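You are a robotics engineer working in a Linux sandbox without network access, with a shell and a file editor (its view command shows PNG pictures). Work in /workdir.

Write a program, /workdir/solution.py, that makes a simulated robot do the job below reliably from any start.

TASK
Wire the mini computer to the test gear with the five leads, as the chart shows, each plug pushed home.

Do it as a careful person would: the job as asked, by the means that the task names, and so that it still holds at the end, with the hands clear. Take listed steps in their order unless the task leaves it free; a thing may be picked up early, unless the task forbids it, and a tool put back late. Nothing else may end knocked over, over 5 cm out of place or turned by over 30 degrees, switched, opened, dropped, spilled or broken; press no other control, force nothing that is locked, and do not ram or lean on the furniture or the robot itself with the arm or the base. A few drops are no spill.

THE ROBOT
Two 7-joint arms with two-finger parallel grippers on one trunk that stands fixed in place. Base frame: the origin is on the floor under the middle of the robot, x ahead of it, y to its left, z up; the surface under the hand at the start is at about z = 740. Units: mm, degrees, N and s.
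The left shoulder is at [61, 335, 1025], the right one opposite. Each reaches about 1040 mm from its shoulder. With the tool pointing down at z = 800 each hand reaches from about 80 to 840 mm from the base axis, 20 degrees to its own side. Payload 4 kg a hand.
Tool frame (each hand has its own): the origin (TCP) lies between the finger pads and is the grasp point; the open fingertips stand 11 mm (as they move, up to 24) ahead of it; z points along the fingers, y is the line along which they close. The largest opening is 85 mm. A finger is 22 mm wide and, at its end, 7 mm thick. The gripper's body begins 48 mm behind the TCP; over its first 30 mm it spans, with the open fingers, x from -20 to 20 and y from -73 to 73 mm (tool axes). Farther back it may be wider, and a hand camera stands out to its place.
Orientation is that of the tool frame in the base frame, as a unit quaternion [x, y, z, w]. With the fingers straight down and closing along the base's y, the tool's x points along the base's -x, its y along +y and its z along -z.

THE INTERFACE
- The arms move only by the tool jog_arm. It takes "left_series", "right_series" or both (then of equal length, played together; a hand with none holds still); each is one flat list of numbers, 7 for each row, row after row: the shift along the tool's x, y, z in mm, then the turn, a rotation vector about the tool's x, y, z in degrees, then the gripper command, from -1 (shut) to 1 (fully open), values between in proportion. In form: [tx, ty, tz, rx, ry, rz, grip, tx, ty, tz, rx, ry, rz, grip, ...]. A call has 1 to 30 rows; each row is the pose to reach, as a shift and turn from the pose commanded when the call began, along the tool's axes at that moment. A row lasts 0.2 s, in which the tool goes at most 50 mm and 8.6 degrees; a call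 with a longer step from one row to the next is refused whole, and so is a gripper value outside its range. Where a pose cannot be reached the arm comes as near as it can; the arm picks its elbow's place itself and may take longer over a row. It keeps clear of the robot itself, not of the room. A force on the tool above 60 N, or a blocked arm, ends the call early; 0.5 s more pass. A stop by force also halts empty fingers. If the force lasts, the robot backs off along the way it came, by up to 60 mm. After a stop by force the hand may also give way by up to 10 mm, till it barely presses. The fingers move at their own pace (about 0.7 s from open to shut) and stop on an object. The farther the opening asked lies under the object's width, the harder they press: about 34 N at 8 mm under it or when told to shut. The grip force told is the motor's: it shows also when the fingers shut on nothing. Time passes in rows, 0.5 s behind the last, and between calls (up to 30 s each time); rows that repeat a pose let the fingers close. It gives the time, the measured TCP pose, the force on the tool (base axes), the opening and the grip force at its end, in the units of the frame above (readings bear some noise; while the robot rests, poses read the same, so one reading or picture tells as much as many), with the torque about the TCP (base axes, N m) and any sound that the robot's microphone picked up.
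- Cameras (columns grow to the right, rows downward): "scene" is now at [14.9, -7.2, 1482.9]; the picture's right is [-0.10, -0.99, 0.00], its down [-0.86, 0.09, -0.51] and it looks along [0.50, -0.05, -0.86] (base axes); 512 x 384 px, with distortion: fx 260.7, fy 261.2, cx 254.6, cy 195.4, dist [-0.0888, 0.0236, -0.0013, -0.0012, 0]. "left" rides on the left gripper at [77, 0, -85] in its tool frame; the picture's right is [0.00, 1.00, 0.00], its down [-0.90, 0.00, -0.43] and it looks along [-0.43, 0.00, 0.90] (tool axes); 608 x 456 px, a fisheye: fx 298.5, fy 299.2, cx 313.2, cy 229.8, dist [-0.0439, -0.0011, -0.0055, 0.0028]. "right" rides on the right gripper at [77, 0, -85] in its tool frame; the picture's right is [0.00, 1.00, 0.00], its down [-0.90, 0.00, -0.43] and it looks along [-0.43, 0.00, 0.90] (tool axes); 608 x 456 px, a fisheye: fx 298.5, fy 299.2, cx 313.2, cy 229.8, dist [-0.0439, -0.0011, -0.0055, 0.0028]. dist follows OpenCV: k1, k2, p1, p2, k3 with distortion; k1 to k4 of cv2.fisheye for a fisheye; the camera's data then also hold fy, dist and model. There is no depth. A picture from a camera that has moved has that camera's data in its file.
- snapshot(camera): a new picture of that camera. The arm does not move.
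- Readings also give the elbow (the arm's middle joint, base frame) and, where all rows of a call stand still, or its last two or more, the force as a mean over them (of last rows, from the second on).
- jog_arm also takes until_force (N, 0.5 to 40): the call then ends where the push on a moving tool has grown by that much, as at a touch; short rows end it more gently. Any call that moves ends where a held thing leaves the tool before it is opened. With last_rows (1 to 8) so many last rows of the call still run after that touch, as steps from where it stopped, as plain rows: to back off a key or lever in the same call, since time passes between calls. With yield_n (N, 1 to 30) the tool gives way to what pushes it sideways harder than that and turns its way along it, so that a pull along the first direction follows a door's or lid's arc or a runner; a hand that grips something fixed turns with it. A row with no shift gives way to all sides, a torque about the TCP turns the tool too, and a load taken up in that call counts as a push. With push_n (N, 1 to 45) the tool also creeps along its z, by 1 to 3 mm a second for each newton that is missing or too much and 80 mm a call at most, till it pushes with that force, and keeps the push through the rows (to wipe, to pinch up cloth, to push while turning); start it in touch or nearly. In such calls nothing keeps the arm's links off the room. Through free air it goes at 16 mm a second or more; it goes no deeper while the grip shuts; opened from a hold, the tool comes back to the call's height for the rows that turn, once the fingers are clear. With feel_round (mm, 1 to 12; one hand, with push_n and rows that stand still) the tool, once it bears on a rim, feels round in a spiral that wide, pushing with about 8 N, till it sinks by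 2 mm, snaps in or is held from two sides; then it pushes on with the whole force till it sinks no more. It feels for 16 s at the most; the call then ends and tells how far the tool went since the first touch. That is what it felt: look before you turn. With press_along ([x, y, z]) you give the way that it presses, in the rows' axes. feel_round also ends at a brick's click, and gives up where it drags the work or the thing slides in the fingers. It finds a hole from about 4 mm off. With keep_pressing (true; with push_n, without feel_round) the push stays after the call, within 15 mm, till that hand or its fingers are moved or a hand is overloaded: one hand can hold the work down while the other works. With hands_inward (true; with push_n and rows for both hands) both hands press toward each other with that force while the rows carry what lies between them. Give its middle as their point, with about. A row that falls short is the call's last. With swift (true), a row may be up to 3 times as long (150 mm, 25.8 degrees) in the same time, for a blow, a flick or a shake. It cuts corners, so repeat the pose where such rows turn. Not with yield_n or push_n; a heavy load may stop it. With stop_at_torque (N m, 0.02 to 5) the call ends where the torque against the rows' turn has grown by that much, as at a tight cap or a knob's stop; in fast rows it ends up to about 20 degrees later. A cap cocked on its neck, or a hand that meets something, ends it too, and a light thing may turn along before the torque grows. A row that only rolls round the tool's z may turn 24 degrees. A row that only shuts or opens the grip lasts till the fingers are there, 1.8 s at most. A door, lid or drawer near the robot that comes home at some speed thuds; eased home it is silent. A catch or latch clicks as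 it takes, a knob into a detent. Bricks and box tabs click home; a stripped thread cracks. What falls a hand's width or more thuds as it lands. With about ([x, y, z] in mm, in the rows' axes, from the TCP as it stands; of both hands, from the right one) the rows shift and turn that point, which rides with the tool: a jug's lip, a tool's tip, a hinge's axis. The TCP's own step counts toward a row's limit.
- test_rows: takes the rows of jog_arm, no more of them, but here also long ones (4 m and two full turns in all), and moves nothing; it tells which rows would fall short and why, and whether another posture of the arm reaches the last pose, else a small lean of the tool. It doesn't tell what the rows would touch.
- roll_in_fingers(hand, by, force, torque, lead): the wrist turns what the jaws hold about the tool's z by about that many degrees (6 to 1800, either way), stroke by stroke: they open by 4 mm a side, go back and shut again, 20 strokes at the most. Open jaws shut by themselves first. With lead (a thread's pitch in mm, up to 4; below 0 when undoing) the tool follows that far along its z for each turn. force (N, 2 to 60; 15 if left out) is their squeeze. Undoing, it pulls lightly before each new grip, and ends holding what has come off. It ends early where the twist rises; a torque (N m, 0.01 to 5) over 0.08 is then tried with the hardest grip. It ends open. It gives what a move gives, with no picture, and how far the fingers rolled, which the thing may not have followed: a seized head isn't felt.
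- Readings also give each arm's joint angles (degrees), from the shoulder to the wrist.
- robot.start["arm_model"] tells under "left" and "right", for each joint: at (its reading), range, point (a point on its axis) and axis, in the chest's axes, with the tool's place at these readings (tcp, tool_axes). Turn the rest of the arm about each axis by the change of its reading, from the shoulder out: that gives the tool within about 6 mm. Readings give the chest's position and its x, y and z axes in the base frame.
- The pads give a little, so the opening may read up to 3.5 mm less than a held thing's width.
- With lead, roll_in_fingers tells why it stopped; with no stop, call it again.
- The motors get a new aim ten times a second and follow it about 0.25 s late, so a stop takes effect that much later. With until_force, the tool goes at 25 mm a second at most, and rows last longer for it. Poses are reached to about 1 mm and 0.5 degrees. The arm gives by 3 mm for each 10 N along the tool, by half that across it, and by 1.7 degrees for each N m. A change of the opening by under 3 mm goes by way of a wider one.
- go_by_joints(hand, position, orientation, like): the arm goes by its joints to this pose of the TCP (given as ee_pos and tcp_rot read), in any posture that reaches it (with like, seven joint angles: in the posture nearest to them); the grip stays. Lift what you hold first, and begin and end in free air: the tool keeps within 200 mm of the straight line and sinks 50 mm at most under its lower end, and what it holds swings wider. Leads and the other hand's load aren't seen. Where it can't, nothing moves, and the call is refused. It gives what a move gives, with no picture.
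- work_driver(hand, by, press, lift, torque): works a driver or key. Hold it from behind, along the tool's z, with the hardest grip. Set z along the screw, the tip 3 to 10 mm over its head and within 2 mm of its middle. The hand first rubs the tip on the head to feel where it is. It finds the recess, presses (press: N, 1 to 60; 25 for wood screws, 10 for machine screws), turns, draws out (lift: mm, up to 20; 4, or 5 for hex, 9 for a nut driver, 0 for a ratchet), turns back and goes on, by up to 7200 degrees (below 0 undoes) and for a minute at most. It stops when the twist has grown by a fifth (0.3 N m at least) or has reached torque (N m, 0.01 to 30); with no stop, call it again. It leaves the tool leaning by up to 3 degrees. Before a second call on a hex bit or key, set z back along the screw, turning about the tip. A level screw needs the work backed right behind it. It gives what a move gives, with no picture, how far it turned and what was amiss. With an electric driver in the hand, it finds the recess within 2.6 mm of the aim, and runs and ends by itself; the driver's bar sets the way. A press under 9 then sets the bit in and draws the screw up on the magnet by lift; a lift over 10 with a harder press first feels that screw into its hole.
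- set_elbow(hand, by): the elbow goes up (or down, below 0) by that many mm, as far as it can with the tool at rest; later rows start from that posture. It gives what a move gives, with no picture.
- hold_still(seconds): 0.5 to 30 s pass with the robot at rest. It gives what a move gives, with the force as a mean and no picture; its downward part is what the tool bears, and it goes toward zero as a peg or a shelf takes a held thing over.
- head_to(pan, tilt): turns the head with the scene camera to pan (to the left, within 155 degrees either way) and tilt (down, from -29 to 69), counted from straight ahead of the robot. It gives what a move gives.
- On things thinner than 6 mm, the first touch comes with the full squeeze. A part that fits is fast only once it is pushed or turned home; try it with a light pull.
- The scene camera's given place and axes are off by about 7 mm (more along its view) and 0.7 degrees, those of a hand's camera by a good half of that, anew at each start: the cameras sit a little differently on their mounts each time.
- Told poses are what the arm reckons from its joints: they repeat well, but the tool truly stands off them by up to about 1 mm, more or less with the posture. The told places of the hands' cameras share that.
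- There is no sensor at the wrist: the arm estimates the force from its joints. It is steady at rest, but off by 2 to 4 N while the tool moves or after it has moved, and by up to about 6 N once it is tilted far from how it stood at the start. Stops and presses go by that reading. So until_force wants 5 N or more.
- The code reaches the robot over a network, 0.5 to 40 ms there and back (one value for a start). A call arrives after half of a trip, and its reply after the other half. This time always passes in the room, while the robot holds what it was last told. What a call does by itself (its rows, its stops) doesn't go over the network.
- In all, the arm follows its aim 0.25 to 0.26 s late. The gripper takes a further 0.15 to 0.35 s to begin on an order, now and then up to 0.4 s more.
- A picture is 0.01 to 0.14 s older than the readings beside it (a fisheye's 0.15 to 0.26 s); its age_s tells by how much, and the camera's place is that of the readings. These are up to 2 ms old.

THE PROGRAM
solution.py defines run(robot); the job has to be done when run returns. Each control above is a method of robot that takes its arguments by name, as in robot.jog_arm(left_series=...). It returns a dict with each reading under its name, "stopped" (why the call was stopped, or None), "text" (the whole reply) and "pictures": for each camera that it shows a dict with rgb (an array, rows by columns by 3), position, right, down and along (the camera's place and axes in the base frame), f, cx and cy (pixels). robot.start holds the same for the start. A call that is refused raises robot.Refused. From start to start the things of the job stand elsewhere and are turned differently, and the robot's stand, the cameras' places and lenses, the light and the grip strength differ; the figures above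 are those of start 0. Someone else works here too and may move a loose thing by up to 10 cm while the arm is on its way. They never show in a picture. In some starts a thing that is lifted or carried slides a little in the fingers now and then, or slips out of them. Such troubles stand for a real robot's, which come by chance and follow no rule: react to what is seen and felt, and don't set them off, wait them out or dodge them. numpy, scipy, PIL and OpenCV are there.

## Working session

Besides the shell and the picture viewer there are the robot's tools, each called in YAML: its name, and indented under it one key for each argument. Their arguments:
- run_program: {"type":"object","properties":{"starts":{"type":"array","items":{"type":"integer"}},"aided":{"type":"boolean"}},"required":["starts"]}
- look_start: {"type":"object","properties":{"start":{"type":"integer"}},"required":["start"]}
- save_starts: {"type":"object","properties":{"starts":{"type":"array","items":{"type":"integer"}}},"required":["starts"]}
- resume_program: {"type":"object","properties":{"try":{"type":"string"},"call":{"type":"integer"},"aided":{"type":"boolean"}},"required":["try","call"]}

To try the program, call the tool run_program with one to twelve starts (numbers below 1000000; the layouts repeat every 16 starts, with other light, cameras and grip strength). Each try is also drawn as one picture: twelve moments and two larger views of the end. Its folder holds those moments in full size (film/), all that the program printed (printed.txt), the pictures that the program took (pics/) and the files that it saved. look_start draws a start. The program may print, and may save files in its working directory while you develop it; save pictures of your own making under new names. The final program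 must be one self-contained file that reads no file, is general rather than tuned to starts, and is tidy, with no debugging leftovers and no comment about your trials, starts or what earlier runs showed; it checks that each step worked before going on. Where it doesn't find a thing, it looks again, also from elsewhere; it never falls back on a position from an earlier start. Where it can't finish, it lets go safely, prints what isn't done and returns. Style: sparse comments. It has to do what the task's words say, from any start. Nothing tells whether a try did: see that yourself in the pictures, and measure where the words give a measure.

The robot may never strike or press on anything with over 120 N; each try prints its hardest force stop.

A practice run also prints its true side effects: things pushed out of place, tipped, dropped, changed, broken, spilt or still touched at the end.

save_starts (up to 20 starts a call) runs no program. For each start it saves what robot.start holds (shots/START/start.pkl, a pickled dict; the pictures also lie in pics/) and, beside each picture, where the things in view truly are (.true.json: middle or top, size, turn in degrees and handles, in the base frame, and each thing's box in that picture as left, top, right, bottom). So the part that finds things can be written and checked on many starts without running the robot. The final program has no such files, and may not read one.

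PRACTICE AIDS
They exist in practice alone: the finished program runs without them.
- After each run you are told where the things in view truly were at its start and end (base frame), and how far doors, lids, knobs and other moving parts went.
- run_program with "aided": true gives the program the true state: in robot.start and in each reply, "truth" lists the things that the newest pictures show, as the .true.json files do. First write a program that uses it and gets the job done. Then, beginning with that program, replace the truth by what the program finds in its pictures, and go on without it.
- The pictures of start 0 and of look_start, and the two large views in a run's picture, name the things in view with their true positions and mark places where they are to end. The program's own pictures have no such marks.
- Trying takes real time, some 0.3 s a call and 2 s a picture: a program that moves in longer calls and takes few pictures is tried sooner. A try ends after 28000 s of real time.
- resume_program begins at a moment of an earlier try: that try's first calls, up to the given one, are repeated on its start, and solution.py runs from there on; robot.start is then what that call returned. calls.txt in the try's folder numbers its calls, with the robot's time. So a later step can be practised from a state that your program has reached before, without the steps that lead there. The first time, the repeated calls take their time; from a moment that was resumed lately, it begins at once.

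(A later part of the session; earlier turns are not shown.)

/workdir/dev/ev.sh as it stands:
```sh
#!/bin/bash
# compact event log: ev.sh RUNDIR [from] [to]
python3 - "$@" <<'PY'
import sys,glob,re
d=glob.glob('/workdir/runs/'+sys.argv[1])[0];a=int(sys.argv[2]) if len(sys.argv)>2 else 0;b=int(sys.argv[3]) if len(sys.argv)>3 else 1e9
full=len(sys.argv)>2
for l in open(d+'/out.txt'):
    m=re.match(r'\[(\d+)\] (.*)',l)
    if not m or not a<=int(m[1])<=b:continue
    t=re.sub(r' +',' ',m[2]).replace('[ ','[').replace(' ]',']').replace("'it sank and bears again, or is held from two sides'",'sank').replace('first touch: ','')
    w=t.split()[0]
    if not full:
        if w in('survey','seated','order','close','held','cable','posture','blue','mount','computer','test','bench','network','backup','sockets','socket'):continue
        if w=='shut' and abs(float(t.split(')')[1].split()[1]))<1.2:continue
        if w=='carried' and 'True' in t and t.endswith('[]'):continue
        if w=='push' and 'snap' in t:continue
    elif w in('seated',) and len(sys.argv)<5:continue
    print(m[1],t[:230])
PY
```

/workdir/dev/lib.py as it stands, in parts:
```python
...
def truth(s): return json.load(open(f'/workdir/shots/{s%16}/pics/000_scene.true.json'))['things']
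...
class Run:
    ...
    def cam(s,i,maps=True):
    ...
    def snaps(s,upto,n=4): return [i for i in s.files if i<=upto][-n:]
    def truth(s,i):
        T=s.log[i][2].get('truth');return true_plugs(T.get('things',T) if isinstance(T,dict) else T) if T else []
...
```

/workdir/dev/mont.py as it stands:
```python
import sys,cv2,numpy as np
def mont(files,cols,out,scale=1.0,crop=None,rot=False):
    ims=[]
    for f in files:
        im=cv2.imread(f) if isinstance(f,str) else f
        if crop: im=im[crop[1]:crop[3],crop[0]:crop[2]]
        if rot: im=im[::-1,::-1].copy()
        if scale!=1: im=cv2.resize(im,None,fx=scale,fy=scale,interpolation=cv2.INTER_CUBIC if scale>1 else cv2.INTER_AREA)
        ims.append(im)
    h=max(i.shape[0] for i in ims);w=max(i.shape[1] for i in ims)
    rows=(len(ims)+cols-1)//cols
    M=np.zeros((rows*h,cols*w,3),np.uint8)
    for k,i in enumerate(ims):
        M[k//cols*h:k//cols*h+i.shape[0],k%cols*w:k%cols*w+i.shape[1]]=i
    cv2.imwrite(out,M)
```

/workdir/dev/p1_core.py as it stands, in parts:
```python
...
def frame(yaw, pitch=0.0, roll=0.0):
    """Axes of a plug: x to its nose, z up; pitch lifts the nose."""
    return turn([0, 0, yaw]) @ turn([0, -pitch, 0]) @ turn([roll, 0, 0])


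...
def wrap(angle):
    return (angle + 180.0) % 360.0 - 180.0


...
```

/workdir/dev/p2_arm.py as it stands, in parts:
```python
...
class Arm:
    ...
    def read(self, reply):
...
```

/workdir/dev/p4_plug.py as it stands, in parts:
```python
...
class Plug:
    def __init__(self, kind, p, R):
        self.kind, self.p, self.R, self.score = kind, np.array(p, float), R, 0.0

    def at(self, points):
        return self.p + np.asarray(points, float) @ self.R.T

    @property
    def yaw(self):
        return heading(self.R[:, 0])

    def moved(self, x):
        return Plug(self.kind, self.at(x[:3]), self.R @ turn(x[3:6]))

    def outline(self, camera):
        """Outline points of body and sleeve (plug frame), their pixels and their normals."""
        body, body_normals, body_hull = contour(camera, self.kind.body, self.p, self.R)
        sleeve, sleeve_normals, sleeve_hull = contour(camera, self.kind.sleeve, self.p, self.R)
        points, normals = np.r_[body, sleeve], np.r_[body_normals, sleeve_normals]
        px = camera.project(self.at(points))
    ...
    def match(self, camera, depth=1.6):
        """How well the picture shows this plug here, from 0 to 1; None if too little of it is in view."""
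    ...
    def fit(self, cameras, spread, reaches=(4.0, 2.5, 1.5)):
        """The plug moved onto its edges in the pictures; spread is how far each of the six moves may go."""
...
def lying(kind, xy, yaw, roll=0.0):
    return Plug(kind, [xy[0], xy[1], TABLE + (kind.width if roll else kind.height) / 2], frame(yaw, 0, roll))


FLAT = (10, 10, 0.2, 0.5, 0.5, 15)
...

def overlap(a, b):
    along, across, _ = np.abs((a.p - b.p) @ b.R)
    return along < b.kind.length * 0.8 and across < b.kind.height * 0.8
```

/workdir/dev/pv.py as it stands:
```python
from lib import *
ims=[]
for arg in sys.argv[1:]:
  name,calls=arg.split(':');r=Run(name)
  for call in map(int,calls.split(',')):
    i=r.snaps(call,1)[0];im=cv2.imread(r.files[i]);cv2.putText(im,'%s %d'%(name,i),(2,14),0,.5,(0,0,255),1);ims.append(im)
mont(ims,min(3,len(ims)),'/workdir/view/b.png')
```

View /workdir/view/a.png

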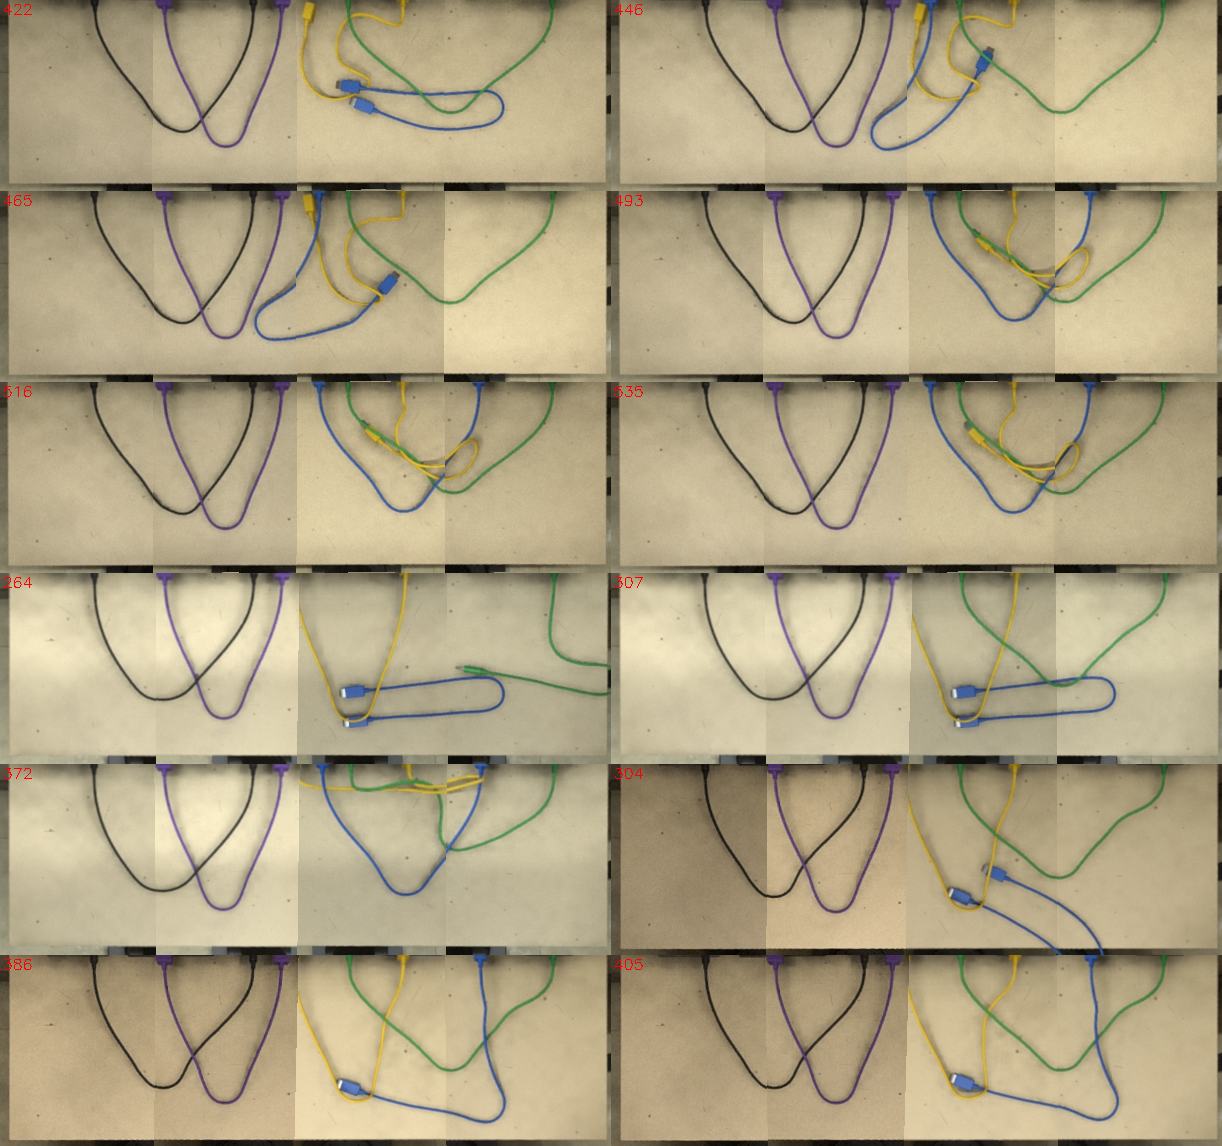

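View /workdir/view/b.png

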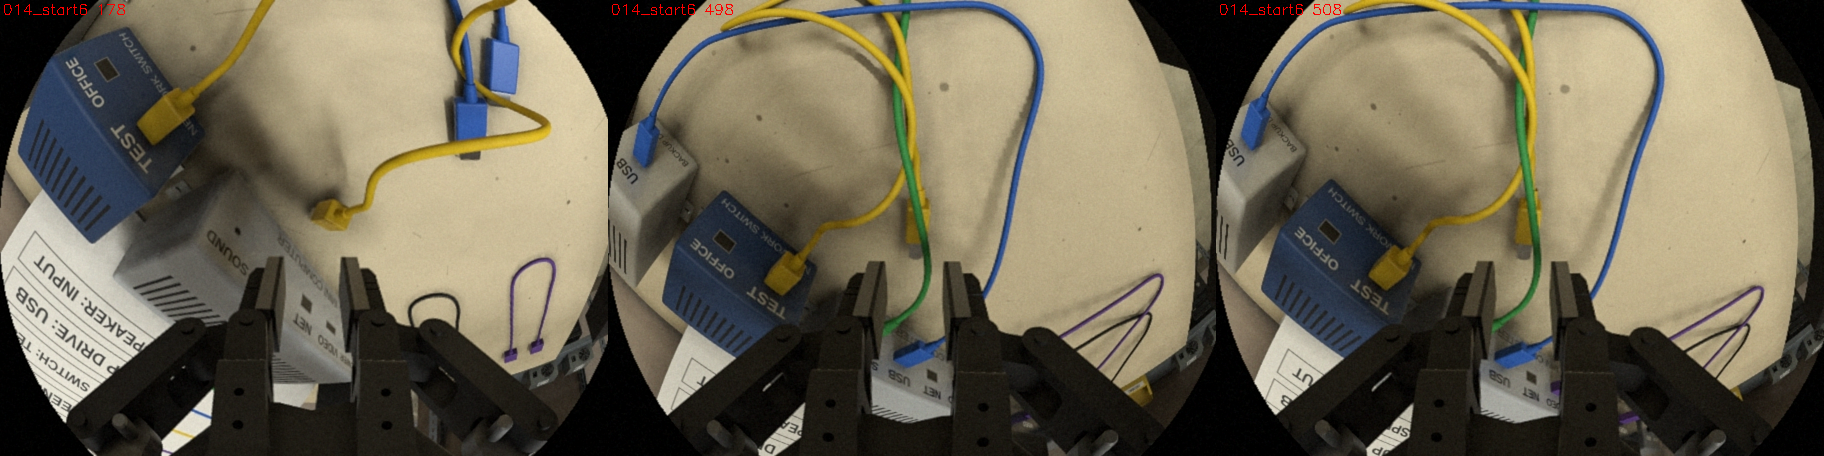

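```bash
cd /workdir/dev; python3 - <<'E'
s=open('p4_plug.py').read()
s=s.replace('''def overlap(a, b):''','''def in_space(plug, cameras):
    """A plug that was taken to lie flat, with the height and slope that pictures from several sides show."""
    kind, ray = plug.kind, plug.p - cameras[0].pos
    fits = []
    for pitch, rise in ((0, 0), (0, 4), (-12, 0), (-24, 0), (-36, 0), (12, 0)):
        rise += abs(np.sin(np.radians(pitch))) * (kind.tip[0] - 3)
        for aside in (0, -12, 12) if pitch < -20 else (0,):
            guess = Plug(kind, plug.p + ray * rise / ray[2], frame(plug.yaw + aside, pitch))
            fits.append(guess.fit(cameras, (8, 8, 4, 8, 10, 12), (3.0, 2.0, 1.5)))
    fits.append(plug.fit(cameras, FLAT))
    scores = [np.mean([fit.match(c) or 0 for c in cameras]) for fit in fits]
    scores[-1] += 0.015
    return fits[np.argmax(scores)]


def overlap(a, b):''')
s=s.replace('''    def moved(self, x):''','''    @property
    def pitch(self):
        return float(np.degrees(np.arcsin(self.R[2, 0])))

    def moved(self, x):''')
open('p4_plug.py','w').write(s)
E
cat > t33.py <<'E'
from lib import *
import re
for name in sys.argv[1:]:
    r=Run(name);last=None
    for l in r.out.split('\n'):
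        m=re.match(r'\[(\d+)\] (.*)',l)
        if not m:continue
        i=int(m[1]);t=m[2]
        if t.startswith('survey'):last=i
        if t.startswith('PLUG'):kind=[s.kind for s in r.row.sockets if t[5:].startswith(s.name)][0]
        if t.startswith(' close'):
            v=re.match(r' close \[(.*?)\] (\S+)',t);p=np.array(v[1].split(),float);pl=lying(kind,p,float(v[2]))
            tilt=int(t.split('tilt')[1]);tp=min([q for q in r.truth(i) if q.kind is kind],key=lambda q:np.linalg.norm(q.p-p))
            cs=sorted([r.cam(k) for k in r.snaps(last)],key=lambda c:np.linalg.norm(c.pos-p))[:2]
            t0=time.time();f=in_space(pl,[r.cam(i)]+cs)
            print(name,i,kind.name,'true pitch',tilt-90,'z %.0f'%tp.p[2],'| fit %.1f z %.1f'%(f.pitch,f.p[2]),'d',(f.p-tp.p)@tp.R,'dyaw %.1f'%wrap(f.yaw-tp.yaw),'%.2f %.1fs'%(f.score,time.time()-t0))
E
python3 t33.py 014_start6 014_start2 014_start4 014_start10 014_start15
```

```text
014_start6 38 net true pitch 0 z 746 | fit -0.1 z 746.4 d [-0.35 -1.45  0.41] dyaw -1.3 0.70 0.3s
014_start6 61 net true pitch -13 z 749 | fit -9.2 z 747.9 d [ 1.04 -0.94 -1.11] dyaw 0.3 0.78 0.3s
014_start6 99 net true pitch -29 z 754 | fit -31.1 z 751.9 d [ 1.75 -0.29 -2.08] dyaw -2.3 0.72 0.3s
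014_start6 101 net true pitch -29 z 754 | fit -31.8 z 752.0 d [ 1.54 -0.88 -2.04] dyaw -2.8 0.80 0.3s
014_start6 139 net true pitch -38 z 756 | fit -41.0 z 755.2 d [ 1.56 -1.55 -0.81] dyaw -2.2 0.59 0.3s
014_start6 141 net true pitch -38 z 756 | fit -41.8 z 754.4 d [ 2.2  -1.32 -1.6 ] dyaw -4.0 0.65 0.3s
014_start6 219 power true pitch 0 z 746 | fit 1.0 z 742.5 d [ 1.09 -0.02 -3.52] dyaw 0.6 0.91 0.3s
014_start6 242 power true pitch -3 z 746 | fit -4.9 z 744.8 d [ 0.39 -0.51 -1.22] dyaw -0.9 0.87 0.3s
014_start6 266 video true pitch 0 z 745 | fit -11.9 z 744.7 d [ 2.01 -0.2  -0.26] dyaw 0.3 0.94 0.3s
014_start6 289 video true pitch 0 z 745 | fit -10.4 z 744.7 d [ 1.51 -0.55 -0.32] dyaw 0.7 0.94 0.2s
014_start6 375 sound true pitch 0 z 745 | fit -0.9 z 743.1 d [ 1.05 -1.2  -1.92] dyaw -0.4 0.96 0.2s
014_start6 400 sound true pitch 0 z 745 | fit 0.8 z 743.4 d [ 1.59 -0.6  -1.59] dyaw 0.2 0.99 0.3s
014_start6 424 usb true pitch 0 z 744 | fit -0.0 z 744.4 d [ 1.72 -1.02  0.45] dyaw -0.3 0.91 0.3s
014_start6 470 usb true pitch -5 z 746 | fit -1.2 z 742.6 d [ 3.57  1.31 -3.39] dyaw 0.3 0.72 0.3s
014_start2 59 power true pitch 0 z 745 | fit 2.9 z 741.8 d [ 1.24 -0.11 -3.23] dyaw 0.6 0.74 0.3s
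014_start2 83 power true pitch 0 z 746 | fit 4.9 z 741.3 d [ 2.23 -0.11 -4.67] dyaw 0.2 0.86 0.3s
014_start2 126 video true pitch 0 z 745 | fit -11.2 z 745.9 d [0.58 0.6  0.89] dyaw -0.0 0.90 0.3s
014_start2 150 video true pitch 0 z 745 | fit -7.1 z 743.8 d [ 2.09  0.92 -1.16] dyaw 0.6 0.92 0.3s
014_start2 173 net true pitch 0 z 746 | fit 1.6 z 742.2 d [ 1.72 -1.92 -3.81] dyaw -0.5 0.76 0.3s
014_start2 196 net true pitch 0 z 746 | fit 6.8 z 742.8 d [ 1.11 -1.72 -3.18] dyaw 0.7 0.78 0.3s
014_start2 219 sound true pitch 0 z 745 | fit -5.6 z 743.3 d [-0.02 -0.76 -1.69] dyaw 0.2 0.92 0.3s
014_start2 263 sound true pitch -4 z 749 | fit -0.0 z 745.1 d [ 0.19 -1.1  -3.94] dyaw 0.1 0.94 0.3s
014_start2 299 sound true pitch -6 z 746 | fit -0.0 z 745.0 d [-0.73 -0.1  -1.03] dyaw -0.2 0.98 0.3s
014_start2 327 usb true pitch 0 z 744 | fit -0.2 z 744.4 d [-0.04 -0.07  0.44] dyaw -0.0 0.82 0.3s
014_start2 352 usb true pitch 0 z 744 | fit 22.9 z 742.7 d [-0.84 -0.89 -1.32] dyaw 0.5 0.85 0.3s
014_start4 82 sound true pitch 0 z 745 | fit 0.0 z 745.0 d [ 0.57  0.06 -0.05] dyaw 0.0 0.99 0.2s
014_start4 106 sound true pitch -3 z 746 | fit -0.1 z 744.9 d [ 2.19 -0.16 -1.06] dyaw 2.0 0.99 0.7s
014_start4 133 power true pitch 0 z 746 | fit -0.4 z 744.2 d [-0.25 -1.18 -1.8 ] dyaw 0.3 0.82 0.3s
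014_start4 156 power true pitch 0 z 746 | fit 2.5 z 743.5 d [ 0.45 -0.57 -2.53] dyaw -0.1 0.88 0.3s
014_start4 180 net true pitch 0 z 746 | fit -0.0 z 744.6 d [ 0.86 -1.39 -1.42] dyaw -0.7 0.68 0.3s
014_start4 204 net true pitch 0 z 746 | fit 28.7 z 747.7 d [-0.34 -0.51  1.72] dyaw 2.4 0.69 0.3s
014_start4 246 video true pitch 0 z 745 | fit -11.2 z 745.4 d [ 1.57 -0.87  0.41] dyaw -2.3 0.89 0.5s
014_start4 269 video true pitch 0 z 745 | fit -9.5 z 746.6 d [ 0.74 -1.2   1.65] dyaw -0.6 0.88 0.5s
014_start4 292 usb true pitch 0 z 744 | fit -0.0 z 744.5 d [ 0.96 -0.48  0.49] dyaw -0.6 0.79 0.7s
014_start4 316 usb true pitch 0 z 744 | fit -11.6 z 744.3 d [1.52 0.08 0.28] dyaw 1.5 0.85 0.3s
014_start10 156 net true pitch -2 z 747 | fit -15.0 z 747.4 d [-0.98 -0.56  0.41] dyaw -1.5 0.86 0.5s
014_start10 181 net true pitch 0 z 746 | fit -0.1 z 746.4 d [ 0.58 -0.53  0.38] dyaw -1.1 0.80 0.4s
014_start10 231 power true pitch 0 z 746 | fit -0.1 z 745.5 d [-1.69 -1.34 -0.51] dyaw -0.5 0.94 0.7s
014_start10 255 power true pitch 0 z 746 | fit 0.5 z 744.1 d [-0.4  -0.6  -1.89] dyaw 0.1 0.93 0.3s
014_start10 280 video true pitch 0 z 745 | fit -11.9 z 746.6 d [-0.21 -0.01  1.62] dyaw -1.5 0.94 0.3s
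014_start10 304 video true pitch 0 z 745 | fit -9.6 z 745.7 d [ 0.32 -0.19  0.75] dyaw 0.8 0.92 0.3s
014_start10 327 sound true pitch 0 z 745 | fit 0.3 z 743.0 d [ 1.79 -0.19 -2.01] dyaw 0.7 1.00 0.5s
014_start10 353 sound true pitch 0 z 745 | fit -4.5 z 743.8 d [ 1.42 -0.56 -1.2 ] dyaw -0.3 0.99 0.4s
014_start10 376 usb true pitch 0 z 744 | fit -0.1 z 744.4 d [ 1.06 -0.98  0.36] dyaw -0.4 0.46 0.7s
014_start10 399 usb true pitch 0 z 744 | fit -10.6 z 744.7 d [ 1.05 -1.25  0.71] dyaw 0.4 0.94 0.3s
014_start15 78 sound true pitch 0 z 745 | fit 0.2 z 740.6 d [ 1.3  -0.25 -4.4 ] dyaw -0.4 0.95 0.4s
014_start15 102 sound true pitch 0 z 745 | fit -2.2 z 742.3 d [ 1.08 -0.45 -2.69] dyaw 0.4 0.97 0.3s
014_start15 125 usb true pitch 0 z 744 | fit -3.9 z 745.8 d [0.24 0.66 1.82] dyaw 0.0 0.91 0.5s
014_start15 149 usb true pitch 0 z 744 | fit -0.0 z 744.5 d [0.13 0.37 0.48] dyaw 0.9 0.89 0.5s
014_start15 159 usb true pitch 0 z 744 | fit 20.7 z 744.5 d [-0.31  0.73  0.54] dyaw 0.8 0.85 0.3s
014_start15 208 usb true pitch 0 z 744 | fit 0.1 z 744.5 d [0.69 0.29 0.55] dyaw -0.1 0.87 0.3s
014_start15 233 net true pitch 1 z 747 | fit -8.3 z 746.2 d [ 1.44  0.12 -0.81] dyaw -0.7 0.78 0.3s
014_start15 256 net true pitch 0 z 746 | fit 16.2 z 746.0 d [ 0.41  1.07 -0.  ] dyaw -0.9 0.83 0.4s
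014_start15 280 video true pitch 0 z 745 | fit 24.5 z 743.8 d [ 2.18 -0.18 -1.16] dyaw -1.6 0.90 0.3s
014_start15 303 video true pitch 0 z 745 | fit -0.1 z 745.5 d [3.04 0.79 0.52] dyaw 0.3 0.81 0.2s
014_start15 327 power true pitch 0 z 746 | fit -0.8 z 743.5 d [ 2.31 -0.27 -2.53] dyaw -0.5 0.91 0.2s
014_start15 351 power true pitch 0 z 746 | fit -0.1 z 745.4 d [ 0.86  0.24 -0.6 ] dyaw 0.3 0.86 0.2s
```

```bash
cd /workdir/dev; ./ev.sh 014_start12 307 372 | grep -v survey | cut -c1-150; python3 pv.py 014_start7:300,306,309 014_start12:352,358,361
```

```text
307  order ['usb'] 0
307 PULL usb right 31.12 28.0 (([307.4, -113.5, 742.]), 96.3533817466427) (([348.8, -116.3, 742.]), 78.11990839539413) [(([362., -55.]), 78)]
309  cable 0.73 [1.5 0.2 -0.]
314  pinched 2.7
315  drawn 2.7 [-0.8 -0.4 -0.2] []
326  order ['usb'] 0
326 PLUG backup drive USB right [359. -54. 744.] 79
328  close [360.7 -53.9 744.4] 78.36 0.88 [(4.5, 0), (3.0, 0), (4.5, 8), (3.0, 8), (4.5, -8)] False TRUE d[0.4 1.1 -0.4] 79 tilt90
333  shut (10, 0) 0 -0.2 [-3.4 0. 23.1]
334  held [0.5 0.2 -0.7] [0. 4.1 0.2] 0.84 w 16.8 TRUE d[0.4 0.7 0.4] 78 tilt90
335  carried True [1. 1.7 -0.4] []
336  held [1.1 0. -1.8] [0.1 4.6 0.1] 0.83 w 17.2 TRUE d[-1.1 2. 0.4] 0 tilt90
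338  push 14 [11. 1.1 0.7] [0.6 0.5 -0.2] ['[6.7, 0.8, 0.2]', 'heard: snap', sank]
349  order ['usb'] 0
349 PLUG computer USB right [258. -57. 744.] 88
351  close [258.2 -57.4 744.4] 86.84 0.87 [(4.5, 0), (3.0, 0), (4.5, 8), (3.0, 8), (4.5, -8)] False TRUE d[1.1 0.4 -0.4] 87 tilt90
356  shut (10, 0) 0 -0.2 [-3.5 -0. 23.3]
357  held [0.8 0.2 -0.2] [-0.1 3.9 0.6] 0.84 w 16.8 TRUE d[0.9 1. 0.5] 87 tilt90
358  carried True [0.8 -0.3 -0.3] []
359  held [2.2 -0.1 -1.9] [-0. 4.2 0.1] 0.8 w 17.2 TRUE d[-0.2 1.7 0.4] 1 tilt90
361  push 14 [13.9 -2.4 0.4] [-0.8 0.2 -0.4] ['[8.8, -2.0, 0.4]', 'heard: snap', sank]
```

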